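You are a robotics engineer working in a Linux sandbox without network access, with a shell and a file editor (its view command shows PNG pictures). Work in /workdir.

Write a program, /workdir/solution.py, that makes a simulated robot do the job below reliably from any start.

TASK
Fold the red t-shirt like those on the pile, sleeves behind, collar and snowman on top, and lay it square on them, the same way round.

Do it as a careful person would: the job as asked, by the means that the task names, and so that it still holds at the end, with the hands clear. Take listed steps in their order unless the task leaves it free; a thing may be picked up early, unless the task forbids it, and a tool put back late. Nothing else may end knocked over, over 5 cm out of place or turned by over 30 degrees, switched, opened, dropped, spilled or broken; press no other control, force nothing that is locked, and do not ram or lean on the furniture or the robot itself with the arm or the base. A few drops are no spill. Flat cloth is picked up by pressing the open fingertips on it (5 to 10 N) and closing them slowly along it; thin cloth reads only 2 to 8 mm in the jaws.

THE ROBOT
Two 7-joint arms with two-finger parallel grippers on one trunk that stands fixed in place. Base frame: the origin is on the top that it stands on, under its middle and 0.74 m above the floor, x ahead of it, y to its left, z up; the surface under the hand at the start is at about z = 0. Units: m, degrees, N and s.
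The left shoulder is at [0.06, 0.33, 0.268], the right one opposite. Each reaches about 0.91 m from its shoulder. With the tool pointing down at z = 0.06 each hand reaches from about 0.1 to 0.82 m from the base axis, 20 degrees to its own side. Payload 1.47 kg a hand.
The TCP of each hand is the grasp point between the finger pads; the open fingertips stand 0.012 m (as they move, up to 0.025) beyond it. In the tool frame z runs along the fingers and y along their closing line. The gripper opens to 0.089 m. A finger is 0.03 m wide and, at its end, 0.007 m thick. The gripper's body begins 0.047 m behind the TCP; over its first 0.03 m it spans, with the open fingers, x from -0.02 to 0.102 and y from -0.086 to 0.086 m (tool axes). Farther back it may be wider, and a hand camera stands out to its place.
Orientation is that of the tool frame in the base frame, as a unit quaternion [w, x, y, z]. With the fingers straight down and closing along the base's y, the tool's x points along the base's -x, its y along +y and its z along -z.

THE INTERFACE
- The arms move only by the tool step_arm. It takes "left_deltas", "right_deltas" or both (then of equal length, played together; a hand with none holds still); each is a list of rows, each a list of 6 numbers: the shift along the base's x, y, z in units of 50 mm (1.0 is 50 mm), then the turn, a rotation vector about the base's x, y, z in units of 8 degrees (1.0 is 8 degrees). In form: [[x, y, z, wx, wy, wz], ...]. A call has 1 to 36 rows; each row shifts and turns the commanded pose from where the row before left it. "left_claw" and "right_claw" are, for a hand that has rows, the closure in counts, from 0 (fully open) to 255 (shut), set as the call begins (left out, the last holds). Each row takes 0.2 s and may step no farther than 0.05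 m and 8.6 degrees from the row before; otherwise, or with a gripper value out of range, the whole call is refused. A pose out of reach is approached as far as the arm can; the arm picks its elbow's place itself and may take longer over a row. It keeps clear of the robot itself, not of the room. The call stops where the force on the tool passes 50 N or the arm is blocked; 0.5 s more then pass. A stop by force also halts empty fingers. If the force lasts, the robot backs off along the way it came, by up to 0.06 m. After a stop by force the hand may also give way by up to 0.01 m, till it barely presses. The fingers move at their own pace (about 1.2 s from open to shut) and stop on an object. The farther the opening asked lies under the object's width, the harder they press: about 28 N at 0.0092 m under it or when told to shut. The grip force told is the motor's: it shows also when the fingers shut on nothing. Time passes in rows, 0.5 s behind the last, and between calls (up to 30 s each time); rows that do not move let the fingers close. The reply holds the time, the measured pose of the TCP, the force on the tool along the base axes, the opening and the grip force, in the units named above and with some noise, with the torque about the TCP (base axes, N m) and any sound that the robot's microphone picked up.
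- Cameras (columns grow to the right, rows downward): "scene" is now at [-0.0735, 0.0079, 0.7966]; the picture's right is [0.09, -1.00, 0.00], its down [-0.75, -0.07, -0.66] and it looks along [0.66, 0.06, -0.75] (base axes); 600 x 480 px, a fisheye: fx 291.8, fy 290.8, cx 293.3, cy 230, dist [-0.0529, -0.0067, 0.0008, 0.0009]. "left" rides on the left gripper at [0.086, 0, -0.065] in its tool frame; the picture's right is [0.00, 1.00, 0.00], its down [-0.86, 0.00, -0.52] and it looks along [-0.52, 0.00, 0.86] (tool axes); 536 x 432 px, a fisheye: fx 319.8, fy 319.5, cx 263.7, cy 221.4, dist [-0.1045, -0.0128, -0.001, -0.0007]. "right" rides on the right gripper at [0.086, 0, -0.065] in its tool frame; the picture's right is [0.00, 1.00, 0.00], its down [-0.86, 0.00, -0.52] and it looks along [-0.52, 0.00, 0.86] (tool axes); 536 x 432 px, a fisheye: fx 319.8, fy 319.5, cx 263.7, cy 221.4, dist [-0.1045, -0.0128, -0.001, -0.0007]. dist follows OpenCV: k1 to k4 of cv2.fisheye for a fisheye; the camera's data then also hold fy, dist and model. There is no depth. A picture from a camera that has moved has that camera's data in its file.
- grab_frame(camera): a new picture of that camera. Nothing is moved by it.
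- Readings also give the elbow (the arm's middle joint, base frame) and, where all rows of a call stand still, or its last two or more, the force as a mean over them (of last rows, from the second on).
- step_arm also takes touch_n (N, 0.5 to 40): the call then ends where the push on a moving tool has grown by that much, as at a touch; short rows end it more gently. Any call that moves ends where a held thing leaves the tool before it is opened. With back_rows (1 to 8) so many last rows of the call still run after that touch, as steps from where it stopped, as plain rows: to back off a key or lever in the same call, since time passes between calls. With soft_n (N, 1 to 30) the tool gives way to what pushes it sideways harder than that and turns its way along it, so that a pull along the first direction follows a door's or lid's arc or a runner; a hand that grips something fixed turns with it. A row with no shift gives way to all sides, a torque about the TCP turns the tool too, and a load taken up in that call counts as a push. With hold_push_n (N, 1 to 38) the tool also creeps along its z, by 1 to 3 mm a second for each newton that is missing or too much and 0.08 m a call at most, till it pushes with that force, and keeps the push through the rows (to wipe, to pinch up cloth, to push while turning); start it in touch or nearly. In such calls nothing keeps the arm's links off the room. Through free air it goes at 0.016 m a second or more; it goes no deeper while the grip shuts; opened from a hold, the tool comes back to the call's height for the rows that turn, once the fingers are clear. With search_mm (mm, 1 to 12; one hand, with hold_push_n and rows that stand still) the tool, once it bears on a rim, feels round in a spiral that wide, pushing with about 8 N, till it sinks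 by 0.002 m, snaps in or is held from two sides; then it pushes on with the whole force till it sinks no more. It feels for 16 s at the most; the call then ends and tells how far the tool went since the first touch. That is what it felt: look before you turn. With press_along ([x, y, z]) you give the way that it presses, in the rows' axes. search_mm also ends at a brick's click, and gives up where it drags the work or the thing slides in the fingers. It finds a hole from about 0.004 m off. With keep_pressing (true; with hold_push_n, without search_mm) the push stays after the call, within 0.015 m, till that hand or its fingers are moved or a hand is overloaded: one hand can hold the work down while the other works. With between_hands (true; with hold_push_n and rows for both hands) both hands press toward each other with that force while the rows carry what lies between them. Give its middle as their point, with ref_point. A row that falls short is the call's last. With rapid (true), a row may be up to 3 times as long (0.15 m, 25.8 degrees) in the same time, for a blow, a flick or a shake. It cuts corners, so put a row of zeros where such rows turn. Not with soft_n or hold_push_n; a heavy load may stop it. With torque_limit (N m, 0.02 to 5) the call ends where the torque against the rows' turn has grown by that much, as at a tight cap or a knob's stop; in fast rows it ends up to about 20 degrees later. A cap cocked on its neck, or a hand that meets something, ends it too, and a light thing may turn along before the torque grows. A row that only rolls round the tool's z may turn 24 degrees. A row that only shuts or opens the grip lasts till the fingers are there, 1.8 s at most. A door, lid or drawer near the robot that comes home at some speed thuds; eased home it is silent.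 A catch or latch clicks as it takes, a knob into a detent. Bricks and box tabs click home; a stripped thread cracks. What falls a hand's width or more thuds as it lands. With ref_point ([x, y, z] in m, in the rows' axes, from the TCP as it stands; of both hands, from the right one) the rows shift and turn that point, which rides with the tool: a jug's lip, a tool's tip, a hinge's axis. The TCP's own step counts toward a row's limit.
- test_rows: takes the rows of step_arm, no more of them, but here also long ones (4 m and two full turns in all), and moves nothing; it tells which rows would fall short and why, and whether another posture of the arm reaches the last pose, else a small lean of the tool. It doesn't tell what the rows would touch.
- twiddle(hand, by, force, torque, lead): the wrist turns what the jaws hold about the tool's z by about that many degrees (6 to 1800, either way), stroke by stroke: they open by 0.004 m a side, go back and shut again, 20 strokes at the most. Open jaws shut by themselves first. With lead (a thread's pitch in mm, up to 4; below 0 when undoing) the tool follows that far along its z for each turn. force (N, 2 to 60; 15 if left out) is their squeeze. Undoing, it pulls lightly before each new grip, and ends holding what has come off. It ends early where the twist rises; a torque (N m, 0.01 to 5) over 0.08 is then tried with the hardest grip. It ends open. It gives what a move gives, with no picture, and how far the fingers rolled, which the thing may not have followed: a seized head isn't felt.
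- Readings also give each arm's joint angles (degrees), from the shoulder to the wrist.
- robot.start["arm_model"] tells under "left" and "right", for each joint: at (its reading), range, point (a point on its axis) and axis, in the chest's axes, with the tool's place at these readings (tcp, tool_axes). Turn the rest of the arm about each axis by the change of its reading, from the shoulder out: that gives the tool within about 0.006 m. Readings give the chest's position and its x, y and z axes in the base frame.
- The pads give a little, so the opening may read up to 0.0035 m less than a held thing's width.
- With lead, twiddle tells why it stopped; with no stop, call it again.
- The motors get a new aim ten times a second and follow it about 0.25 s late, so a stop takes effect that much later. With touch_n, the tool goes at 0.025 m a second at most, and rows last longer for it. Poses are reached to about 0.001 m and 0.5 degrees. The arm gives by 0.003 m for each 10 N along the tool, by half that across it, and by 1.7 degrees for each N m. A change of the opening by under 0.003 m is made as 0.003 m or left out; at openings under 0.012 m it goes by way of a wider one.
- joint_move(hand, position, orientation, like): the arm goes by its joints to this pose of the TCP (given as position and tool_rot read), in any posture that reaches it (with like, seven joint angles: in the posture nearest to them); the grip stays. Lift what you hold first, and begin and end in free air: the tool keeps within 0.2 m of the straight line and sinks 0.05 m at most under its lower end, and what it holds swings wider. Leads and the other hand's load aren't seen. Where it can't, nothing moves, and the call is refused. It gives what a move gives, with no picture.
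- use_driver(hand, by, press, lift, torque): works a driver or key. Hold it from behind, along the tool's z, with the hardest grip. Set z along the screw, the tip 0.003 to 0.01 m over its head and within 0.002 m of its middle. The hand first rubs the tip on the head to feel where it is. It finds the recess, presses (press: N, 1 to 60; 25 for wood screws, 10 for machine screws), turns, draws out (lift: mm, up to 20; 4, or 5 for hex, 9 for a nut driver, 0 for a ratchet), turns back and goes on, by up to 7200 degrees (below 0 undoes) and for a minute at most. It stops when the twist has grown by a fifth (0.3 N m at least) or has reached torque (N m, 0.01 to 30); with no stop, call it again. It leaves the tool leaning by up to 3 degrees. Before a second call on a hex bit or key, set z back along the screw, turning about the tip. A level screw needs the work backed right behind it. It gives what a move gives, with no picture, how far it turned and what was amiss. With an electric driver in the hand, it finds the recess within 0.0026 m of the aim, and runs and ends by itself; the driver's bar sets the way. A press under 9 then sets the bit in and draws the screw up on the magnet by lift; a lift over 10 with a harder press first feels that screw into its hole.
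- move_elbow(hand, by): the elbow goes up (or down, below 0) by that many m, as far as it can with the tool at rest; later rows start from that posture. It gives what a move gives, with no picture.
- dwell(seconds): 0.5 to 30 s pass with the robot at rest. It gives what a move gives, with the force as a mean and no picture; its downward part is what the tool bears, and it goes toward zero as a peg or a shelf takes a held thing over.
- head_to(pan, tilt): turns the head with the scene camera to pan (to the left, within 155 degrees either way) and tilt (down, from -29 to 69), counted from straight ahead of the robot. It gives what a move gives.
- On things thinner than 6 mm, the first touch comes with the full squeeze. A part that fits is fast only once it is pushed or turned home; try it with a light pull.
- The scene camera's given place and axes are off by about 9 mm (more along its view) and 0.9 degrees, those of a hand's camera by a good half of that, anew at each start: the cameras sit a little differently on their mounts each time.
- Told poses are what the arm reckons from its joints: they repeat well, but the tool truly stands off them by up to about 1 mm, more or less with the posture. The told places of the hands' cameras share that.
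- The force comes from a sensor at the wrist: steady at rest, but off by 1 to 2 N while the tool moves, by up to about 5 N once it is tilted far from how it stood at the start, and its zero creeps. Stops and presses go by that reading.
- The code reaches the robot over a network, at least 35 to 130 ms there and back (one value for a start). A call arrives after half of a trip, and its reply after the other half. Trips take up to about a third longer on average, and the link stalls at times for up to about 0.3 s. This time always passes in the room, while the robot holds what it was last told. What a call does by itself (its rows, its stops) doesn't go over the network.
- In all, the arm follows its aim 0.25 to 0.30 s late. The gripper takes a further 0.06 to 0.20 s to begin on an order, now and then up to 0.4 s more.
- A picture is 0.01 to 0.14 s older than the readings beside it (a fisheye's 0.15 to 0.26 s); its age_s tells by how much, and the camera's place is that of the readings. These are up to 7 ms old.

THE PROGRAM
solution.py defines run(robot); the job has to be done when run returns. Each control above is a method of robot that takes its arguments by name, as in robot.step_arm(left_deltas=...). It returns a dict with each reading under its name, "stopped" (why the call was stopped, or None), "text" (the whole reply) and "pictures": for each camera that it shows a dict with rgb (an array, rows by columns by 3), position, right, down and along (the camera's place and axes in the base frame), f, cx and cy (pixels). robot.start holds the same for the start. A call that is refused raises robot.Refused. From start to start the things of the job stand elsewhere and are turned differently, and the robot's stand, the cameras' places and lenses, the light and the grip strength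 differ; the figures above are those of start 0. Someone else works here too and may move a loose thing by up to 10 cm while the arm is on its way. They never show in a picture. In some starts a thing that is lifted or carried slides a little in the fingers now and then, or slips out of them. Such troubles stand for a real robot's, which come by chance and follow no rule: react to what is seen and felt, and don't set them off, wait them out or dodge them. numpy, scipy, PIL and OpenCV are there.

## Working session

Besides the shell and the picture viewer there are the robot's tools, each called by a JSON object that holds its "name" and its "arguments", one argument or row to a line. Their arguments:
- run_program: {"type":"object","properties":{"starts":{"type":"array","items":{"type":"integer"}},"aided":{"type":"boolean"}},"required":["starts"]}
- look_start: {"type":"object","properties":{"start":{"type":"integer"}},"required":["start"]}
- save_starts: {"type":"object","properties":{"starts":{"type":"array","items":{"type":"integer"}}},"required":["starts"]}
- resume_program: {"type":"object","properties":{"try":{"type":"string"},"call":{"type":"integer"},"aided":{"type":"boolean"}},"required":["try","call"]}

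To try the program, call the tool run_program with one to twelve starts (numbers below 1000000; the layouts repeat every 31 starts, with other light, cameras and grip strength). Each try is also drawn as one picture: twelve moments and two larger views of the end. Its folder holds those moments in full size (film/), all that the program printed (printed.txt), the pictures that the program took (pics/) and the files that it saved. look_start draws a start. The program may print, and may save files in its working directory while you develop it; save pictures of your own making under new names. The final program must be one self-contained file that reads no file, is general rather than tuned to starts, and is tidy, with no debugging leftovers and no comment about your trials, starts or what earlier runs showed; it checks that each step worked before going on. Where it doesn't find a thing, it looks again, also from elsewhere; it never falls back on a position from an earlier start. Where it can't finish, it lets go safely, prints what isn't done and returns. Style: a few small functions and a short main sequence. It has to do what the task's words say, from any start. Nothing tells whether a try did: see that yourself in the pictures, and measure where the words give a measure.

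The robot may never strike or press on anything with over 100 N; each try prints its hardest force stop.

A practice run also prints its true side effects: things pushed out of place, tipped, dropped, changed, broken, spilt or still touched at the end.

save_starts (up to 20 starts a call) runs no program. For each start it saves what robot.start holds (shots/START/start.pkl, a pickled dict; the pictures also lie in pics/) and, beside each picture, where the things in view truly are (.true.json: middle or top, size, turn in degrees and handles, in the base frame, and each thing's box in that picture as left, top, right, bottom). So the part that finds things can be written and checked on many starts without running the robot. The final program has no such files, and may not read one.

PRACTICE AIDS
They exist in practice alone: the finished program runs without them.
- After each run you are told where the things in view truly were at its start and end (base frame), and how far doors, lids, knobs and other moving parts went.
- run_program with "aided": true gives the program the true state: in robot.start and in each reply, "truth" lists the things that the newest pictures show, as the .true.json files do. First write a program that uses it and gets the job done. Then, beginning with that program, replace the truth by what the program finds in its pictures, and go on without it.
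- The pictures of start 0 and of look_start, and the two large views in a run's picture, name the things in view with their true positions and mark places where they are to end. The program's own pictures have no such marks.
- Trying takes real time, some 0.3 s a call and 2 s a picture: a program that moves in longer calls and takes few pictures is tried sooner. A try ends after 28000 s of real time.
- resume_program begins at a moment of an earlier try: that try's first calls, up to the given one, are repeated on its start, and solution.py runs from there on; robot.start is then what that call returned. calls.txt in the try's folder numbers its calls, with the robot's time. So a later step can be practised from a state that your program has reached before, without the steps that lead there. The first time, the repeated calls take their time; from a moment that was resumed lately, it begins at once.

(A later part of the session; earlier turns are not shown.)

View /workdir/tmp/e.png

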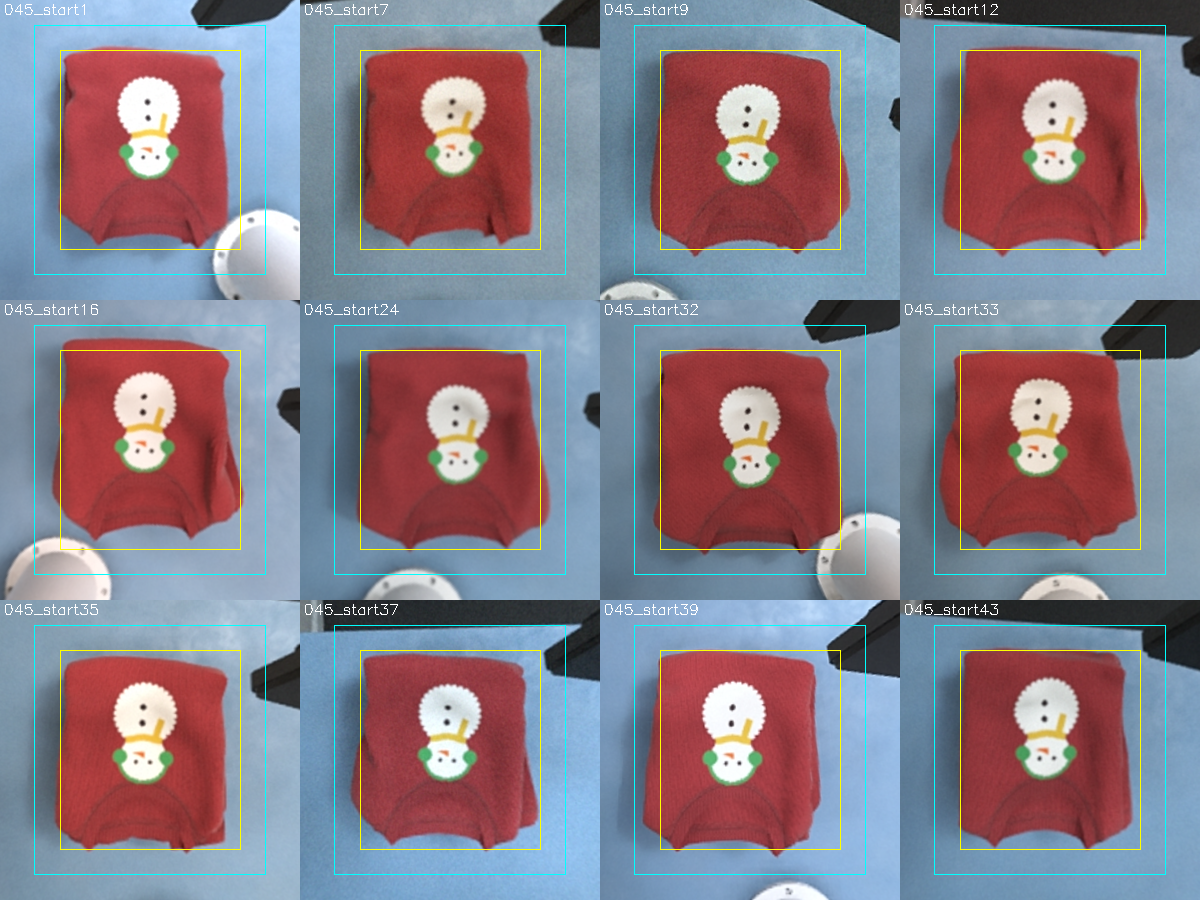

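```bash
cd /workdir && cat sol.py && cat cfg.py && cat build.py
```

```text
"""Fold the red t-shirt and lay it square on the pile.

The shirt is lifted by its right fold line and laid down in a Z, which leaves both sides and sleeves beneath it.
The strip that remains is lifted by its middle and laid on the pile with the collar half on top.
"""
from contextlib import suppress
from dataclasses import dataclass, replace

import cv2
import numpy as np
from scipy import ndimage
from scipy.spatial.transform import Rotation

HANDS = ("left", "right")
SHOULDER = {"left": np.array([0.06, 0.33, 0.268]), "right": np.array([0.06, -0.33, 0.268])}
UPPER_ARM, FOREARM, WRIST_REACH = 0.298, 0.351, 0.63
FINGERTIP = 0.025  # the shut fingertips stand this far beyond the TCP
CAMERA_IN_TOOL = np.array([0.086, 0.0, -0.065])
CAMERA_AXES = ("right", "down", "along")
CELL = 0.001
TABLE = np.stack(np.meshgrid(np.arange(-0.08, 0.6, CELL), np.arange(-0.5, 0.65, CELL), indexing="ij"), -1)
LOOKOUTS = np.array([[0.3, 0.0], [0.33, 0.3], [0.33, 0.42], [0.35, -0.12]])
BED = np.array([0.272, 0.012])  # where both hands reach all of the shirt
FLARE = 0.012  # a strip grows this much wider when it is folded in half
ROUNDS = 6
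P = dict(hold_tilt=32, H=0.034, Hr=0.0, over=0.029, run=0.25, claw=135, claw2=55, z2=0.011, t0=18, path='drape', du=0.0, R=0.145, end=0.026, cin=0.004, fold=0.004, press=7, lt0=-5, lt1=-5, inl=0.021, inr=0.026)


class Trouble(Exception):
    """A step did not work."""


# ---------------------------------------------------------------- geometry

@dataclass
class Garment:
    """An outline seen from above; u runs from the collar to the hem or fold, v to the left of that."""
    centre: np.ndarray
    yaw: float
    length: float = 0.0
    width: float = 0.0
    span: float = 0.0
    ragged: float = 0.0
    motif: np.ndarray = None
    top: float = 0.0

    def at(self, u, v, z=0.0):
        c, s = np.cos(np.radians(self.yaw)), np.sin(np.radians(self.yaw))
        return np.array([self.centre[0] + c * u - s * v, self.centre[1] + s * u + c * v, z])

    def local(self, points):
        c, s = np.cos(np.radians(self.yaw)), np.sin(np.radians(self.yaw))
        return (np.asarray(points)[..., :2] - self.centre) @ np.array([[c, -s], [s, c]])


def wrap(angle):
    return (angle + 180) % 360 - 180


def tool(heading, tilt=0.0, roll=0.0):
    """Fingers down, camera side toward heading; tilt points them that way, roll to the left of it."""
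    return Rotation.from_euler("ZXY", [heading, roll, -tilt], degrees=True) * Rotation.from_euler("X", 180, degrees=True)


def by_tips(point, rotation):
    """The pose that puts the shut fingertips on a point."""
    return point - rotation.apply([0, 0, FINGERTIP]), rotation


def wrist(hand, pose):
    """The wrist's place, seen from the shoulder, at a pose of the tool."""
    along = pose[1].apply([0, 0, 1])
    gap = pose[0] - 0.247 * along - SHOULDER[hand]
    across = gap - (gap @ along) * along
    return gap - 0.076 * across / np.linalg.norm(across)


def elbow_up(hand, pose):
    """Rough joint angles for a pose, with the elbow right above the line from shoulder to wrist."""
    sign, (x, y, z), side = -1 if hand == "left" else 1, wrist(hand, pose), pose[1].apply([1, 0, 0])
    reach = np.linalg.norm([x, y, z])
    bearing, heading, rise, lift, bend = np.degrees([
        np.arctan2(y, x), np.arctan2(side[1], side[0]), np.arcsin(z / reach),
        np.arccos(np.clip((UPPER_ARM ** 2 + reach ** 2 - FOREARM ** 2) / (2 * UPPER_ARM * reach), -1, 1)),
        np.arccos(np.clip((UPPER_ARM ** 2 + FOREARM ** 2 - reach ** 2) / (2 * UPPER_ARM * FOREARM), -1, 1))])
    shoulder, elbow = 80 - rise - lift, 203 - bend
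    return np.array([sign * bearing, shoulder, 0, elbow, 0, 180 - shoulder - elbow, wrap(sign * (bearing - heading))]).tolist()


# ---------------------------------------------------------------- seeing

def from_above(picture, z):
    """The red, green and blue of a fisheye picture at every cell of the table, raised to height z."""
    rays = np.dstack([TABLE, np.full(TABLE.shape[:2], z)]) - picture["position"]
    x, y, depth = (rays @ picture[axis] for axis in CAMERA_AXES)
    radius = np.hypot(x, y) + 1e-9
    angle = np.arctan2(radius, depth)
    bent = np.where(angle < 1.3, angle * (1 + np.polyval([*picture["dist"][::-1], 0], angle ** 2)), 9.0)
    column, row = picture["cx"] + picture["f"] * bent * x / radius, picture["cy"] + picture["fy"] * bent * y / radius
    view = cv2.remap(picture["rgb"], column.astype(np.float32), row.astype(np.float32), cv2.INTER_LINEAR)
    return cv2.GaussianBlur(view.astype(np.float32), (0, 0), 1).transpose(2, 0, 1)


def is_red(r, g, b):
    return ndimage.binary_opening((r > 1.45 * g) & (r > 1.3 * b) & (r > 25), iterations=2)


def outline(points, motif, yaw):
    """Fit a mirror axis to the points of a garment, starting from a rough yaw."""
    shape = Garment(points.mean(axis=0), yaw, motif=motif)
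    for _ in range(4):
        u, v = shape.local(points).T
        stations = np.linspace(u.min() + 0.2 * np.ptp(u), u.max() - 0.08 * np.ptp(u), 30)
        cuts = [v[np.abs(u - station) < 2 * CELL] for station in stations]
        low, high = np.array([(cut.min(), cut.max()) for cut in cuts]).T
        width = np.median((high - low)[15:])
        plain = np.abs(high - low - width) <= max(0.01, np.median(np.abs(high - low - width)))
        slope, offset = np.polyfit(stations[plain], (low + high)[plain] / 2, 1)
        far = np.median([u[np.abs(v - k * width) < 2 * CELL].max(initial=0) for k in np.linspace(-0.3, 0.3, 7)])
        shape = replace(shape, centre=shape.at((u.min() + far) / 2, offset)[:2], length=far - u.min(),
                        yaw=wrap(shape.yaw + np.degrees(np.arctan(slope))), width=width, span=np.ptp(v),
                        ragged=np.abs(v).max() - width / 2)
    return shape


def garments(picture, z):
    """Every red garment with a snowman on top, taken to lie at height z."""
    r, g, b = from_above(picture, z)
    red = is_red(r, g, b)
    labels = ndimage.label(red)[0]
    found = []
    for label in 1 + np.flatnonzero(np.bincount(labels.ravel())[1:] * CELL ** 2 > 0.01):
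        body = ndimage.binary_fill_holes(labels == label)
        holes, count = ndimage.label(body & ~red)
        if not count:
            continue
        snowman = ndimage.binary_fill_holes(holes == 1 + np.bincount(holes.ravel())[1:].argmax())
        earmuffs = snowman & (g > 1.15 * r) & (g > 1.1 * b)
        if snowman.sum() * CELL ** 2 < 0.002 or earmuffs.sum() < 10:
            continue
        motif = TABLE[snowman].mean(axis=0)
        axis = np.linalg.eigh(np.cov(TABLE[snowman].T))[1][:, 1]
        axis *= np.sign(axis @ (motif - TABLE[earmuffs].mean(axis=0)))
        found.append(replace(outline(TABLE[body], motif, np.degrees(np.arctan2(axis[1], axis[0]))), top=z))
    return found


def nearest(picture, z, place):
    found = [shape for shape in garments(picture, z) if np.linalg.norm(shape.centre - place) < 0.14]
    if not found:
        raise Trouble("no shirt with a snowman where one was expected")
    return min(found, key=lambda shape: np.linalg.norm(shape.centre - place))


def parallax(pictures, z, place, leeway):
    """The shift of the camera, along the columns of leeway(picture), that makes all views agree on the snowman's place."""
    motifs = [nearest(picture, z, place).motif for picture in pictures]
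    terms = []
    for picture, motif in zip(pictures, motifs):
        slope, shifts = (motif - picture["position"][:2]) / (z - picture["position"][2]), leeway(picture)
        terms.append(np.c_[np.eye(2), np.outer(slope, shifts[2]) - shifts[:2]])
    fit = np.linalg.lstsq(np.vstack(terms), np.concatenate(motifs), rcond=None)[0]
    if np.abs(np.vstack(terms) @ fit - np.concatenate(motifs)).max() > 0.005 or np.abs(fit[2:]).max() > 0.05:
        raise Trouble("the views of a shirt disagree")
    return fit[2:]


def camera_axes(picture):
    return np.array([picture[axis] for axis in CAMERA_AXES]).T


# ---------------------------------------------------------------- moving

class Rig:
    """The robot with its latest readings."""

    def __init__(self, robot):
        self.robot, self.now = robot, robot.start
        self.camera_error = np.zeros(3)
        self.trail = []  # the poses passed since the cloth was pinched

    def call(self, name, **arguments):
        try:
            self.now = getattr(self.robot, name)(**arguments)
        except self.robot.Refused as refusal:
            raise Trouble(f"{name} was refused: {refusal}") from refusal
        if self.now["stopped"]:
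            raise Trouble(f"{name} was stopped: {self.now['stopped']}")

    def pose(self, hand):
        return np.array(self.now[hand + "_position"]), Rotation.from_quat(self.now[hand + "_tool_rot"], scalar_first=True)

    def picture(self, camera):
        picture = self.robot.grab_frame(camera=camera)["pictures"][camera]
        if camera == "left":
            picture["position"] = picture["position"] + camera_axes(picture) @ self.camera_error
        return picture

    def move(self, *poses, step=0.025, claw=None):
        """Go through poses, each a dict from hand to (position, rotation)."""
        last = {hand: self.pose(hand) for hand in poses[0]}
        rows = {hand: [] for hand in last}
        for pose in poses:
            legs = {hand: (pose[hand][0] - last[hand][0], (pose[hand][1] * last[hand][1].inv()).as_rotvec(degrees=True))
                    for hand in last}
            count = 1 + int(max(max(np.linalg.norm(a) / step, np.linalg.norm(b) / 8) for a, b in legs.values()))
            for hand, (shift, turn) in legs.items():
                rows[hand] += [(np.r_[shift / 0.05, turn / 8] / count).tolist()] * count
            last = pose
        claws = {} if claw is None else {hand + "_claw": claw for hand in rows}
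        for first in range(0, len(next(iter(rows.values()))), 36):
            self.call("step_arm", **{hand + "_deltas": rows[hand][first:first + 36] for hand in rows}, **claws)
        if max(np.linalg.norm(self.pose(hand)[0] - last[hand][0]) for hand in last) > 0.015:
            raise Trouble("a hand fell short of its aim")
        if self.trail:
            self.trail += poses

    def stay(self, rows, claw=None, **options):
        claws = {} if claw is None else {hand + "_claw": claw for hand in HANDS}
        self.call("step_arm", **{hand + "_deltas": [[0] * 6] * rows for hand in HANDS}, **claws, **options)

    def swing(self, hand, pose):
        """Go by the joints to a pose in free air, with the elbow up and so clear of the wall behind."""
        self.call("joint_move", hand=hand, position=pose[0].tolist(),
                  orientation=pose[1].as_quat(scalar_first=True).tolist(), like=elbow_up(hand, pose))

    def pinch(self):
        """Press the open fingertips of both hands on the cloth and shut them along it."""
        self.stay(7, hold_push_n=P["press"], press_along=[0, 0, -1])
        self.stay(1, claw=255, hold_push_n=P["press"], press_along=[0, 0, -1])
        self.check_hold()
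        self.trail = [{hand: self.pose(hand) for hand in HANDS}]

    def check_hold(self):
        if min(self.now[hand + "_gripper_width"] for hand in HANDS) < 0.0015:
            raise Trouble("a hand holds no cloth")

    def release(self):
        self.trail = []
        self.stay(1, claw=170)


def park(rig):
    """Take both hands out of the scene camera's view of the table, and open them."""
    rig.swing("right", (np.array([0.36, -0.3, 0.27]), tool(0)))
    rig.swing("left", (np.array([0.42, 0.08, 0.33]), tool(90)))
    rig.stay(1, claw=0)


def let_go(rig):
    """Take what the hands hold back the way it came, open them and rise."""
    if rig.trail:
        with suppress(Trouble):
            rig.move(*reversed(rig.trail))
    with suppress(Trouble):
        rig.release()
    poses = {hand: rig.pose(hand) for hand in HANDS}
    with suppress(Trouble):
        rig.move({hand: (np.r_[place[:2], max(place[2], 0.18)], rotation) for hand, (place, rotation) in poses.items()})


# ---------------------------------------------------------------- looking

def look_down(rig, place, height, heading=90, roll=0):
    """A picture by the left hand's camera from above a place."""
    rotation = tool(heading, 20, roll)
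    rig.swing("left", (np.r_[place, height] - rotation.apply(CAMERA_IN_TOOL), rotation))
    rig.call("dwell", seconds=0.5)
    return rig.picture("left")


def search(rig, scene, z, wanted, name):
    """A rough outline of a garment, from the scene picture or else from one lookout of the hand after another."""
    for lookout in (None, *LOOKOUTS):
        picture = scene if lookout is None else look_down(rig, lookout, 0.46, roll=15)
        for shape in filter(wanted, garments(picture, z)):
            return shape
    raise Trouble(f"the {name} was not found")


def calibrate(rig, scene):
    """Learn how far the hand's camera sits from its told place, from three views of the flat shirt."""
    place = search(rig, scene, 0.003, lambda shape: shape.length > 0.3, "shirt").centre
    views = (-90, 0), (90, 0.16), (90, 0)
    pictures = [look_down(rig, place + [0, shift], 0.48, heading) for heading, shift in views]
    rig.camera_error += parallax(pictures, 0.003, place, camera_axes)


def measure_pile(rig, place, top=0.05):
    """The pile's outline and height, from two views."""
    pictures = [look_down(rig, place + shift, 0.44, roll=20) for shift in ([0.06, -0.09], [0.05, 0.04])]
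    top -= parallax(pictures, top, place, lambda picture: np.eye(3)[:, 2:])[0]
    return replace(nearest(pictures[1], top - 0.008, place), top=top)


def find_pile(rig, scene):
    rough = search(rig, scene, 0.05, lambda shape: shape.length < 0.3 and np.linalg.norm(shape.centre - BED) > 0.12, "pile")
    return measure_pile(rig, rough.centre)


def find_shirt(rig, scene, pile):
    rough = search(rig, scene, 0.003, lambda shape: np.linalg.norm(shape.centre - pile.centre) > 0.12, "shirt")
    return nearest(look_down(rig, rough.centre, 0.48), 0.003 if rough.span > 0.3 else 0.012, rough.centre)


def has_moved(rig, scene, *shapes):
    """Whether the table shows now where the earlier scene picture had one of these garments."""
    picture = rig.picture("scene")
    for shape in shapes:
        before, (r, _, b) = from_above(scene, shape.top), from_above(picture, shape.top)
        cloth = is_red(*before)
        table_r, _, table_b = np.median(before[:, ~cloth & (np.linalg.norm(TABLE - BED, axis=-1) < 0.25)], axis=1)
        near = (np.abs(shape.local(TABLE)) < [shape.length / 2 + 0.04, shape.span / 2 + 0.04]).all(axis=-1)
        bared = near & cloth & (b * table_r > 0.87 * table_b * r) & (b > 0.4 * table_b)
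        if ndimage.binary_opening(bared, iterations=2).sum() * CELL ** 2 > 0.0006:
            return True
    return False


def report(rig, pile):
    """Compare the outline of the grown pile with the one that it had."""
    stack = measure_pile(rig, pile.centre, pile.top)
    if stack.top < pile.top + 0.01:
        raise Trouble("the pile has not grown")
    excess = max(stack.length - pile.length, stack.span - pile.span, abs(stack.local(stack.motif)[1]))
    if excess > 0.025:
        print(f"Not done: the shirt lies folded on the pile, but is out of square by {100 * excess:.1f} cm.")
    else:
        print("Done: the shirt lies folded on the pile.")


# ---------------------------------------------------------------- folding

def lengthwise(frame, v, z, lean=0.0, taut=1.0, zr=0.0):
    """Both hands on a line along a shirt, the right at the shoulder and the left at the hem.

    taut spreads them, so that the cloth hangs flat; lean turns the fingers toward the cloth that trails them.
    """
    shoulder, hem = 0.045 - frame.length / 2, frame.length / 2 - 0.025 + 0.003 * taut
    return {"right": (frame.at(shoulder, v, z + zr), tool(frame.yaw, -15, 12 * lean)),
            "left": (frame.at(hem, v, z), tool(frame.yaw, 10 * taut, 30 * lean))}


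def crosswise(frame, u, z, roll=0.0, tilt=None):
    """The fingertips of both hands on a line across a strip; the right hand rolls less where its reach demands it."""
    lt = P["lt0"] if tilt else P["lt1"]
    tilt = tilt or P["hold_tilt"]
    side = max(0.08, frame.width / 2)
    left = by_tips(frame.at(u, side - P['inl'], z), tool(frame.yaw + 90, lt, roll))
    for eased in np.arange(roll, -31, -1.0):
        right = by_tips(frame.at(u, P['inr'] - side, z - 0.002), tool(frame.yaw + 90, tilt, eased))
        if np.linalg.norm(wrist("right", right)) < WRIST_REACH:
            return {"left": left, "right": right}
    raise Trouble("the pile is out of the right hand's reach")


def lift_by_side(rig, scene, shirt, width):
    """Pinch the flat shirt at both ends of its right fold line and begin to raise it."""
    crease = P['cin'] - width / 2
    for hand in HANDS:
        rig.swing(hand, lengthwise(shirt, crease, 0.14, taut=0)[hand])
    rig.move(lengthwise(shirt, crease, 0.034, taut=0), claw=P["claw"])
    if has_moved(rig, scene, shirt):
        raise Trouble("the shirt has been moved")
    rig.pinch()
    rig.move(lengthwise(shirt, crease, 0.05, taut=0), lengthwise(shirt, crease + 0.03, 0.12))
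    rig.check_hold()


def lay_in_z(rig, shirt, width):
    """Drag the left side down flat going left, then lay the body over it going right, drawing the right side in beneath."""
    bed, hanging = replace(shirt, centre=BED, yaw=0.0), (shirt.span + width) / 2
    end = 0.01 - width / 2
    turn = end + width + P["over"]
    rig.move(lengthwise(bed, -0.04, 0.22), lengthwise(bed, turn - P["run"], hanging + 0.02))
    rig.check_hold()
    rig.move(lengthwise(bed, turn, width + P["H"], zr=P["Hr"]), step=0.015)
    rig.move(lengthwise(bed, turn - 0.51 * width, 0.83 * width, 1), lengthwise(bed, turn - 0.82 * width, 0.075, 1),
             lengthwise(bed, end, 0.045, 1), step=0.015)
    rig.check_hold()
    rig.release()
    rig.move(lengthwise(bed, end - 0.015, 0.085, 1), lengthwise(bed, end, 0.16))


def lift_by_middle(rig, scene, strip, pile):
    """Pinch the strip across its middle and begin to raise it."""
    fold = P['fold']
    rig.swing("left", (strip.at(fold, 0.12, 0.16), tool(strip.yaw + 90, -5)))
    rig.swing("right", crosswise(strip, fold, 0.137, tilt=10)["right"])
    rig.move(crosswise(strip, fold, 0.075, tilt=P['t0']), crosswise(strip, fold, P['z2'], tilt=P['t0']), claw=P['claw2'])
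    if has_moved(rig, scene, strip, pile):
        raise Trouble("the shirt or the pile has been moved")
    rig.pinch()
    # Tilting the right hand further once it has the cloth keeps the side beneath it from swinging out.
    rig.move(crosswise(strip, fold, 0.025, tilt=P['t0']), crosswise(strip, fold, 0.095), step=0.02)
    rig.check_hold()


def route(strip, pile):
    """The poses that take the hanging strip from above its place to above the pile's collar edge."""
    def station(share, u, roll):
        frame = replace(strip, centre=strip.centre + share * (pile.centre - strip.centre),
                        yaw=strip.yaw + share * wrap(pile.yaw - strip.yaw))
        return crosswise(frame, u, pile.top + strip.length / 2 + 0.005, roll)

    edge = 0.01 - pile.length / 2
    return [station(0, 0.008, 0), station(0.4, 0, 28), station(0.8, edge / 2, 55), station(1, edge, 55)]


def carry(rig, scene, strip, pile):
    """Take the strip to the pile; if that has been moved meanwhile, go back, look and aim anew. Give the pile."""
    rig.move(*route(strip, pile))
    if has_moved(rig, scene, pile):
        rig.move(*reversed(route(strip, pile)))
        before, after = (nearest(picture, pile.top, pile.centre) for picture in (scene, rig.picture("scene")))
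        pile = replace(pile, centre=pile.centre + after.motif - before.motif)
        rig.move(*route(strip, pile))
    rig.check_hold()
    return pile


def lay_on_pile(rig, strip, pile):
    """Set the hanging ends on the pile's collar edge and lower the fold in an arc to the opposite edge."""
    goal = replace(pile, width=strip.width)
    start, end = -pile.length / 2 - 0.0155 + P['du'], pile.length / 2 - P['end']
    arc = [crosswise(goal, start + (end - 0.045 - start) * np.sin(a), pile.top + 0.03 + 0.136 * np.cos(a), 55 - 20 * np.sin(a))
           for a in np.radians([20, 40, 60, 85])]
    if P["path"] == "drape":
        arc = [crosswise(goal, -pile.length / 2 + (P["R"] - 0.005) * np.sin(a), pile.top + 0.02 + (P["R"] - 0.02) * np.cos(a), 55 - 20 * np.sin(a))
               for a in np.radians([10, 30, 50, 70])]
    with suppress(Trouble):  # beside the left shoulder the hands may have to stop a little short of the edge
        rig.move(crosswise(goal, start, pile.top + 0.17, 55), crosswise(goal, start, pile.top + P["R"] - 0.005, 55), step=0.012)
    rig.move(*arc, crosswise(goal, end, pile.top + 0.025, 35), step=0.012)
    rig.check_hold()
    rig.release()
    rig.move(crosswise(goal, end + 0.02, pile.top + 0.065, 35), crosswise(goal, end + 0.005, pile.top + 0.125, 20), step=0.02)
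    rig.move({"right": (np.array([0.35, -0.05, 0.25]), tool(90, 20))}, step=0.04)


def run(robot):
    """In each round, look at the shirt and the pile and take the step that the shirt's shape calls for."""
    rig = Rig(robot)
    for _ in range(ROUNDS):
        try:
            rig.call("head_to", pan=10, tilt=65)
            park(rig)
            scene = rig.picture("scene")
            if not rig.camera_error.any():
                calibrate(rig, scene)
            pile = find_pile(rig, scene)
            shirt = find_shirt(rig, scene, pile)
            if shirt.length > 1.8 * pile.length and shirt.span > 2.2 * pile.span:
                lift_by_side(rig, scene, shirt, pile.span - FLARE)
                lay_in_z(rig, shirt, pile.span - FLARE)
            elif shirt.length > 1.8 * pile.length and shirt.span < 1.3 * pile.span:
                lift_by_middle(rig, scene, shirt, pile)
                pile = carry(rig, scene, shirt, pile)
                lay_on_pile(rig, shirt, pile)
                park(rig)
                return report(rig, pile)
            else:
                raise Trouble("the shirt lies neither flat nor as a straight strip")
        except Trouble as trouble:
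            print("Trouble:", trouble)
            let_go(rig)
    print("Not done: the shirt does not lie folded on the pile.")
COMMON=dict(inl=.026,inr=.03,lt0=-10,lt1=-10,t0=18,H=0.029)
VARIANTS={k:dict(lt0=-6,lt1=-15) for k in (35,37,32,7,39,1)}
TRACE=['nearest','measure_pile']
import sys,pickle,glob,os
keys={tuple(pickle.load(open(f,'rb'))['head pan, tilt']):int(f.split('/')[1]) for f in glob.glob('shots/*/start.pkl')}
cfg=open('cfg.py').read()
open('solution.py','w').write(open('sol.py').read()+open('harness.py').read()+f'KEYS={keys}\n'+cfg)
compile(open('solution.py').read(),'s','exec')
```

```bash
cd /workdir && cat > cfg.py <<'EOF'
COMMON=dict(inl=.026,inr=.03,lt0=-6,lt1=-15,t0=18,H=0.029,fold=0.005)
VARIANTS={k:dict(lt0=-8,lt1=-20) for k in (33,43,12,16,35,7)}
TRACE=['nearest','measure_pile']
EOF
python build.py && cat harness.py && cat dry.py && cat pr.py && cat uv.py
```

```text
# ================= development harness =================
import time as _time
def log(*a):
    with open('log.txt','a') as f: print(*a,file=f)
def _fmt(g):
    return f"c={np.round(g.centre,3).tolist()} yaw={g.yaw:.1f} L={g.length:.3f} W={g.width:.3f} span={g.span:.3f} rag={g.ragged:.3f} motif={np.round(g.local(g.motif),3).tolist()} top={g.top:.3f}"
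class _Spy:
    def __init__(s,r): s.r=r; s.start=r.start; s.Refused=r.Refused; s.n=0; s.snap=False; s.seen=set()
    def truth(s,l):
        for t in l.get('truth',[]):
            if t['name']=='red t-shirt': log('   T',*[f'{k}={t[k]}'.replace(', ',',') for k in t if k not in('name','box','lies_open')])
        f=[t for t in l.get('truth',[]) if t['name'].startswith('folded') and t['centre'][2]>0.045]
        if f and getattr(s,'pl',None)!=f[0]['centre']: s.pl=f[0]['centre']; log('   PILE',[f[0]['centre'][:2],f[0]['yaw']-90])
    def __getattr__(s,name):
        def f(**k):
            s.n+=1
            try: l=getattr(s.r,name)(**k)
            except s.Refused as e: log(s.n,name,'REFUSED',e); raise
            if name=='test_rows': log(s.n,name,l['text']); return l
            if name not in('grab_frame','dwell'):
                log(s.n,name,'t=%.1f'%l['time'],l['stopped'] or '',*[f"| {h[0]} {np.round(l[h+'_position'],3).tolist()} Fx{l[h+'_force'][0]} Fz{l[h+'_force'][2]} w{l[h+'_gripper_width']} g{l[h+'_grip_force']} q{np.round(l[h+'_joint angles']).astype(int).tolist()}".replace(', ',',') for h in HANDS])
                for ln in l['text'].split('\n'):
                    if (':' not in ln or 'hardest' in ln or 'short' in ln or 'row' in ln) and ln not in s.seen: log('    !',ln); s.seen.add(ln)
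            if s.snap and name=='step_arm' and max(l[h+'_gripper_width'] for h in HANDS)<0.035:
                for c in s.snap: s.n+=1; m=s.r.grab_frame(camera=c)
                s.truth(m)
            return l
        return f
def _trace(name):
    f=globals()[name]
    def g(*a,**k):
        r=f(*a,**k)
        for x in (r if isinstance(r,(list,tuple)) else [r]):
            if isinstance(x,Garment) and x.motif is not None: log('  ',name,_fmt(x))
        if name=='parallax': log('   parallax',np.round(r,4))
        return r
    globals()[name]=g
_run=run
def run(robot):
    t=_time.time(); spy=_Spy(robot)
    key=tuple(robot.start['head pan, tilt'])
    v=dict(COMMON,**VARIANTS.get(KEYS.get(key),{})); log('variant',v)
    spy.snap=v.pop('snap',False)
    for k,x in v.items():
        if 'P' in globals() and k in P: P[k]=x
        else: globals()[k]=x
    for n in TRACE:
        if n in globals(): _trace(n)
    faults(globals().get('FAULT'))
    if 'truth' in robot.start: stages(spy)
    try: _run(spy)
    except Exception as e:
        import traceback; log(traceback.format_exc()); print('CRASH',repr(e)[:100]); return
    spy.truth(robot.grab_frame(camera='scene'))
    log('real',round(_time.time()-t))

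def after(spy):
    try:
        rig=Rig(spy); rig.now=spy.dwell(seconds=0.5)
        c=np.array(spy.pl[:2]); rig.swing('right',(np.r_[c+[0,-0.24],0.2],tool(90,55))); rig.move({'right':(np.r_[c+[0,-0.2],0.06],tool(90,60))}); rig.picture('right')
    except Exception as e: log('after',e)

def faults(kind):
    G=globals(); n=[0]
    def once(name,cond,act):
        f=G[name]
        def g(*a,**k):
            if not n[0] and cond(*a,**k): n[0]=1; log('FAULT',kind); return act(f,*a,**k)
            return f(*a,**k)
        G[name]=g
    if kind=='hover': once('has_moved',lambda rig,*a:bool(rig.trail),lambda *a:True)
    if kind=='strip': once('has_moved',lambda rig,sc,*a:len(a)==2,lambda *a:True)
    if kind=='flat': once('has_moved',lambda *a:True,lambda *a:True)
    def boom(*a,**k): raise Trouble('forced')
    if kind=='lift': once('lay_in_z',lambda *a:True,boom)
    if kind=='lift2': once('carry',lambda *a:True,boom)
    if kind=='late': once('lay_on_pile',lambda *a:True,boom)

def stages(spy):
    G=globals()
    def mark(rig,tag,g=None):
        t=[t for t in spy.r.grab_frame(camera='left')['truth'] if t['name']=='red t-shirt']
        if not t: return
        t=t[0]
        if g is None:
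            l,r=rig.pose('left'),rig.pose('right'); l=l[0]+l[1].apply([0,0,FINGERTIP]); r=r[0]+r[1].apply([0,0,FINGERTIP])
            g=Garment((l+r)[:2]/2,np.degrees(np.arctan2(*(l-r)[1::-1]))-90); g.centre=g.at(0,-0.0025)[:2]
        log('   S',tag,[[*np.round(1000*g.local(p)).astype(int).tolist(),round(1000*p[2])] for p in [*t['own_corners'],t['neck']]])
    f1,f2,f3,mv=G['lift_by_middle'],G['carry'],G['lay_on_pile'],Rig.move
    def lift(rig,scene,strip,pile): mark(rig,'strip',strip); f1(rig,scene,strip,pile)
    def carry(rig,scene,strip,pile):
        R=route(strip,pile); rig.move(R[0]); mark(rig,'up'); p=f2(rig,scene,strip,pile); mark(rig,'roll'); return p
    def lay(rig,strip,pile):
        def move(s,*poses,**k):
            if len(poses)<4: return mv(s,*poses,**k)
            mv(s,*poses[:2],**k); mark(s,'a2',pile); mv(s,*poses[2:-1],**k); mark(s,'a4',pile); mv(s,poses[-1],**k)
        Rig.move=move; f3(rig,strip,pile); Rig.move=mv; mark(rig,'end',pile)
    G['lift_by_middle'],G['carry'],G['lay_on_pile']=lift,carry,lay
import sys,numpy as np,pickle,mock,sol
from k3 import piles
from sol import Garment
exec(open("cfg.py").read()); P0=dict(getattr(sol,'P',{}))
PX=sol.parallax; Z,LP=sol.lay_in_z,sol.lay_on_pile
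def go(i,verbose=False,pile=None):
    if P0: sol.P.update(P0); sol.P.update(COMMON); sol.P.update(VARIANTS.get(i,{}))
    c,al=pile or piles[i%31]
    P=Garment(np.array(c),al,0.189,0.166,0.173,0.004,np.array(c),0.061)
    dy=0.05 if i%31==1 else 0
    shirt=Garment(np.array([0.262,-0.029+dy]),5,0.397,0.3,0.472,0.088,np.array([0.18,-0.03+dy]),0.003)
    strip=Garment(np.array([0.272,0.015]),0,0.39,0.162,0.166,0.004,np.array([0.19,0.015]),0.012)
    stage=[0]; bundle=Garment(np.array([0.272,0.012]),al,0.2,0.162,0.18,0.004,np.array([0.28,0.015]),0.012)
    def garments(picture,z):
        top=P.top+(0.025 if stage[0]==3 else 0)
        if z>0.03:
            return [sol.replace(P,motif=P.centre+(picture['position'][:2]-P.centre)*(top-z)/(top-picture['position'][2]))]
        return [[shirt,strip,bundle,bundle][stage[0]]]
    sol.garments=garments
    fault=[{**COMMON,**VARIANTS.get(i,{})}.get('FAULT')]
    def cu(rig,sc,*a):
        k='hover' if rig.trail else 'strip' if len(a)==2 else 'flat'
        if k==fault[0]: fault[0]=None; return True
        return False
    sol.has_moved=cu
    def z(*a):
        if fault[0]=='lift': fault[0]=None; raise sol.Trouble('x')
        Z(*a); stage[0]=1
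    def l(*a):
        if fault[0]=='late': fault[0]=None; raise sol.Trouble('x')
        LP(*a); stage[0]=3
    sol.lay_in_z,sol.lay_on_pile=z,l; sol.print=lambda *a:None if a[0].startswith('Done') else print(*a)
    sol.calibrate.__globals__['parallax']=(lambda f:lambda *a:f(*a)+1e-9)(PX)
    r=mock.Robot(pickle.load(open(f'shots/{i}/start.pkl','rb')),verbose); sol.run(r)
    return f"{i} {c} {al} t={r.t:.0f} "+str({k:(round(float(v),3),n) for k,(v,n) in r.worst.items() if v<0.04 and not(k[1:]=='lim' and v>0.006) and not(k=='rfar' and v>0.01) and not(k=='arms' and v>0.018)})
if __name__=='__main__':
    L=[int(a) for a in sys.argv[1:]] or range(31)
    for i in L: print(go(i,len(L)==1),flush=True)
"""edge profiles (mm, from the snowman's axis) of strip and bundle"""
import sys,glob,json,numpy as np,cv2,geo,sol
from k3 import piles
from scipy import ndimage
def load(f):
    p=geo.load(f); j=json.load(open(f[:-3]+'json'))
    return p
def prof(p,c,al,z,half):
    R=np.array([[np.cos(np.radians(al)),-np.sin(np.radians(al))],[np.sin(np.radians(al)),np.cos(np.radians(al))]])
    su=np.arange(-half,half,0.001); sv=np.arange(-0.14,0.14,0.001); U,V=np.meshgrid(su,sv,indexing='ij')
    uv=geo.project(p,np.dstack([np.stack([U,V],-1)@R.T+c,np.full_like(U,z)])).astype(np.float32)
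    r,g,b=cv2.GaussianBlur(cv2.remap(p['rgb'],uv[...,0],uv[...,1],cv2.INTER_LINEAR).astype(np.float32),(0,0),1).transpose(2,0,1)
    red=sol.is_red(r,g,b); lab=ndimage.label(red)[0]; body=ndimage.binary_fill_holes(lab==1+np.bincount(lab.ravel())[1:].argmax())
    h=ndimage.label(body&~red)[0]; sn=h==1+np.bincount(h.ravel())[1:].argmax()
    return U,V,body,(U[sn].mean(),V[sn].mean())
def edges(U,V,body,u0,us):
    return [(V[(abs(U-u0-u)<0.004)&body].max(),V[(abs(U-u0-u)<0.004)&body].min()) for u in us]
def one(d):
    n=int(d.split('start')[1]); c,al=piles[n%31]; c=np.array(c); fs=sorted(glob.glob(d+'/pics/*left.png'))
    p=min((geo.load(f) for f in fs[::-1][:2]),key=lambda p:np.linalg.norm(np.array(p['position'][:2])-c))
    U,V,body,m=prof(p,c,al,0.076,0.14); E=np.array(edges(U,V,body,m[0],[0.055,0.02,-0.02,-0.055,-0.08]))
    ext=[U[body].min(),U[body].max(),V[body].max(),V[body].min()]
    rect=cv2.minAreaRect(np.c_[U[body],V[body]].astype(np.float32)*1000); fill=body.sum()/np.prod(rect[1])
    out='L '+' '.join('%d'%round(1000*x) for x in E[:,0])+' R '+' '.join('%d'%round(-1000*x) for x in E[:,1])+' | u %d %d'%tuple(np.round(1000*np.array(ext[:2])))+' m %d %d'%(1000*m[0],1000*m[1])+' fill %.2f'%fill
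    for f in fs[::-1]:
        j=json.load(open(f[:-3]+'json'))
        if abs(j['position'][2]-0.48)<0.008 and j['along'][2]<-0.97 and int(f.split('/')[-1][:3])>36:
            U,V,body,m=prof(geo.load(f),np.array([0.272,0.012]),0,0.012,0.24); S=np.array(edges(U,V,body,m[0],[0.25,0.085,-0.08]))-m[1]
            out+=' | strip L '+' '.join('%d'%round(1000*x) for x in S[:,0])+' R '+' '.join('%d'%round(-1000*x) for x in S[:,1]); break
    return out,E
if __name__=='__main__':
  for pat in sys.argv[1:]:
    A=[]
    for d in sorted(glob.glob(f'runs/{pat}_start*'),key=lambda d:int(d.split('start')[1])):
        t=open(d+'/printed.txt').read()
        if 'does not lie' in t or 'Done' not in t and 'Not done' not in t: continue
        try: o,E=one(d); print(d[5:].replace('_start','_').ljust(7),o); A.append(E)
        except Exception as e: print(d,'?',e)
    A=np.array(A)*1000; print('   mean L',A[...,0].mean(0).round(),'R',-A[...,1].mean(0).round(),'flare sd',(A[:,-1]-A[:,0]).std(0).round(1))
"""top views of the end of tries: python3 uv.py NNN [starts]"""
import sys,glob,json,numpy as np,cv2,geo
from k3 import piles
ims=[]; R_=0.001
ds=sorted(glob.glob(f'runs/{sys.argv[1]}_start*'),key=lambda d:(d[:8],int(d.split('start')[1])))
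if len(sys.argv)>2: ds=[d for d in ds if d.split('start')[1] in sys.argv[2:]]
if len(ds)<=8: R_=0.00075
for d in ds:
    n=int(d.split('start')[1]); c,al=piles[n%31]
    c=np.array(c); R=np.array([[np.cos(np.radians(al)),-np.sin(np.radians(al))],[np.sin(np.radians(al)),np.cos(np.radians(al))]])
    best=None
    for f in sorted(glob.glob(d+'/pics/*left.png'))[::-1][:2]:
        p=geo.load(f); e=np.linalg.norm(np.array(p['position'][:2])-c)
        if best is None or e<best[0]-0.02: best=(e,p)
    p=best[1]; s=np.arange(0.15,-0.15,-R_); U,V=np.meshgrid(s,s,indexing='ij')
    XY=np.stack([U,V],-1)@R.T+c; uv=geo.project(p,np.dstack([XY,np.full_like(U,0.078)])).astype(np.float32)
    im=cv2.remap(p['rgb'],uv[...,0],uv[...,1],cv2.INTER_CUBIC)
    px=lambda u,v:(int((0.15-v)/R_),int((0.15-u)/R_))
    cv2.rectangle(im,px(.0995,.09),px(-.0995,-.09),(255,255,0),1); cv2.rectangle(im,px(.1245,.115),px(-.1245,-.115),(0,255,255),1)
    cv2.putText(im,d[5:],(3,14),0,0.5,(255,255,255),1); ims.append(im)
cols=min(4,len(ims))
while len(ims)%cols: ims.append(ims[0]*0)
geo.save('tmp/e.png',np.vstack([np.hstack(ims[i:i+cols]) for i in range(0,len(ims),cols)]))
```

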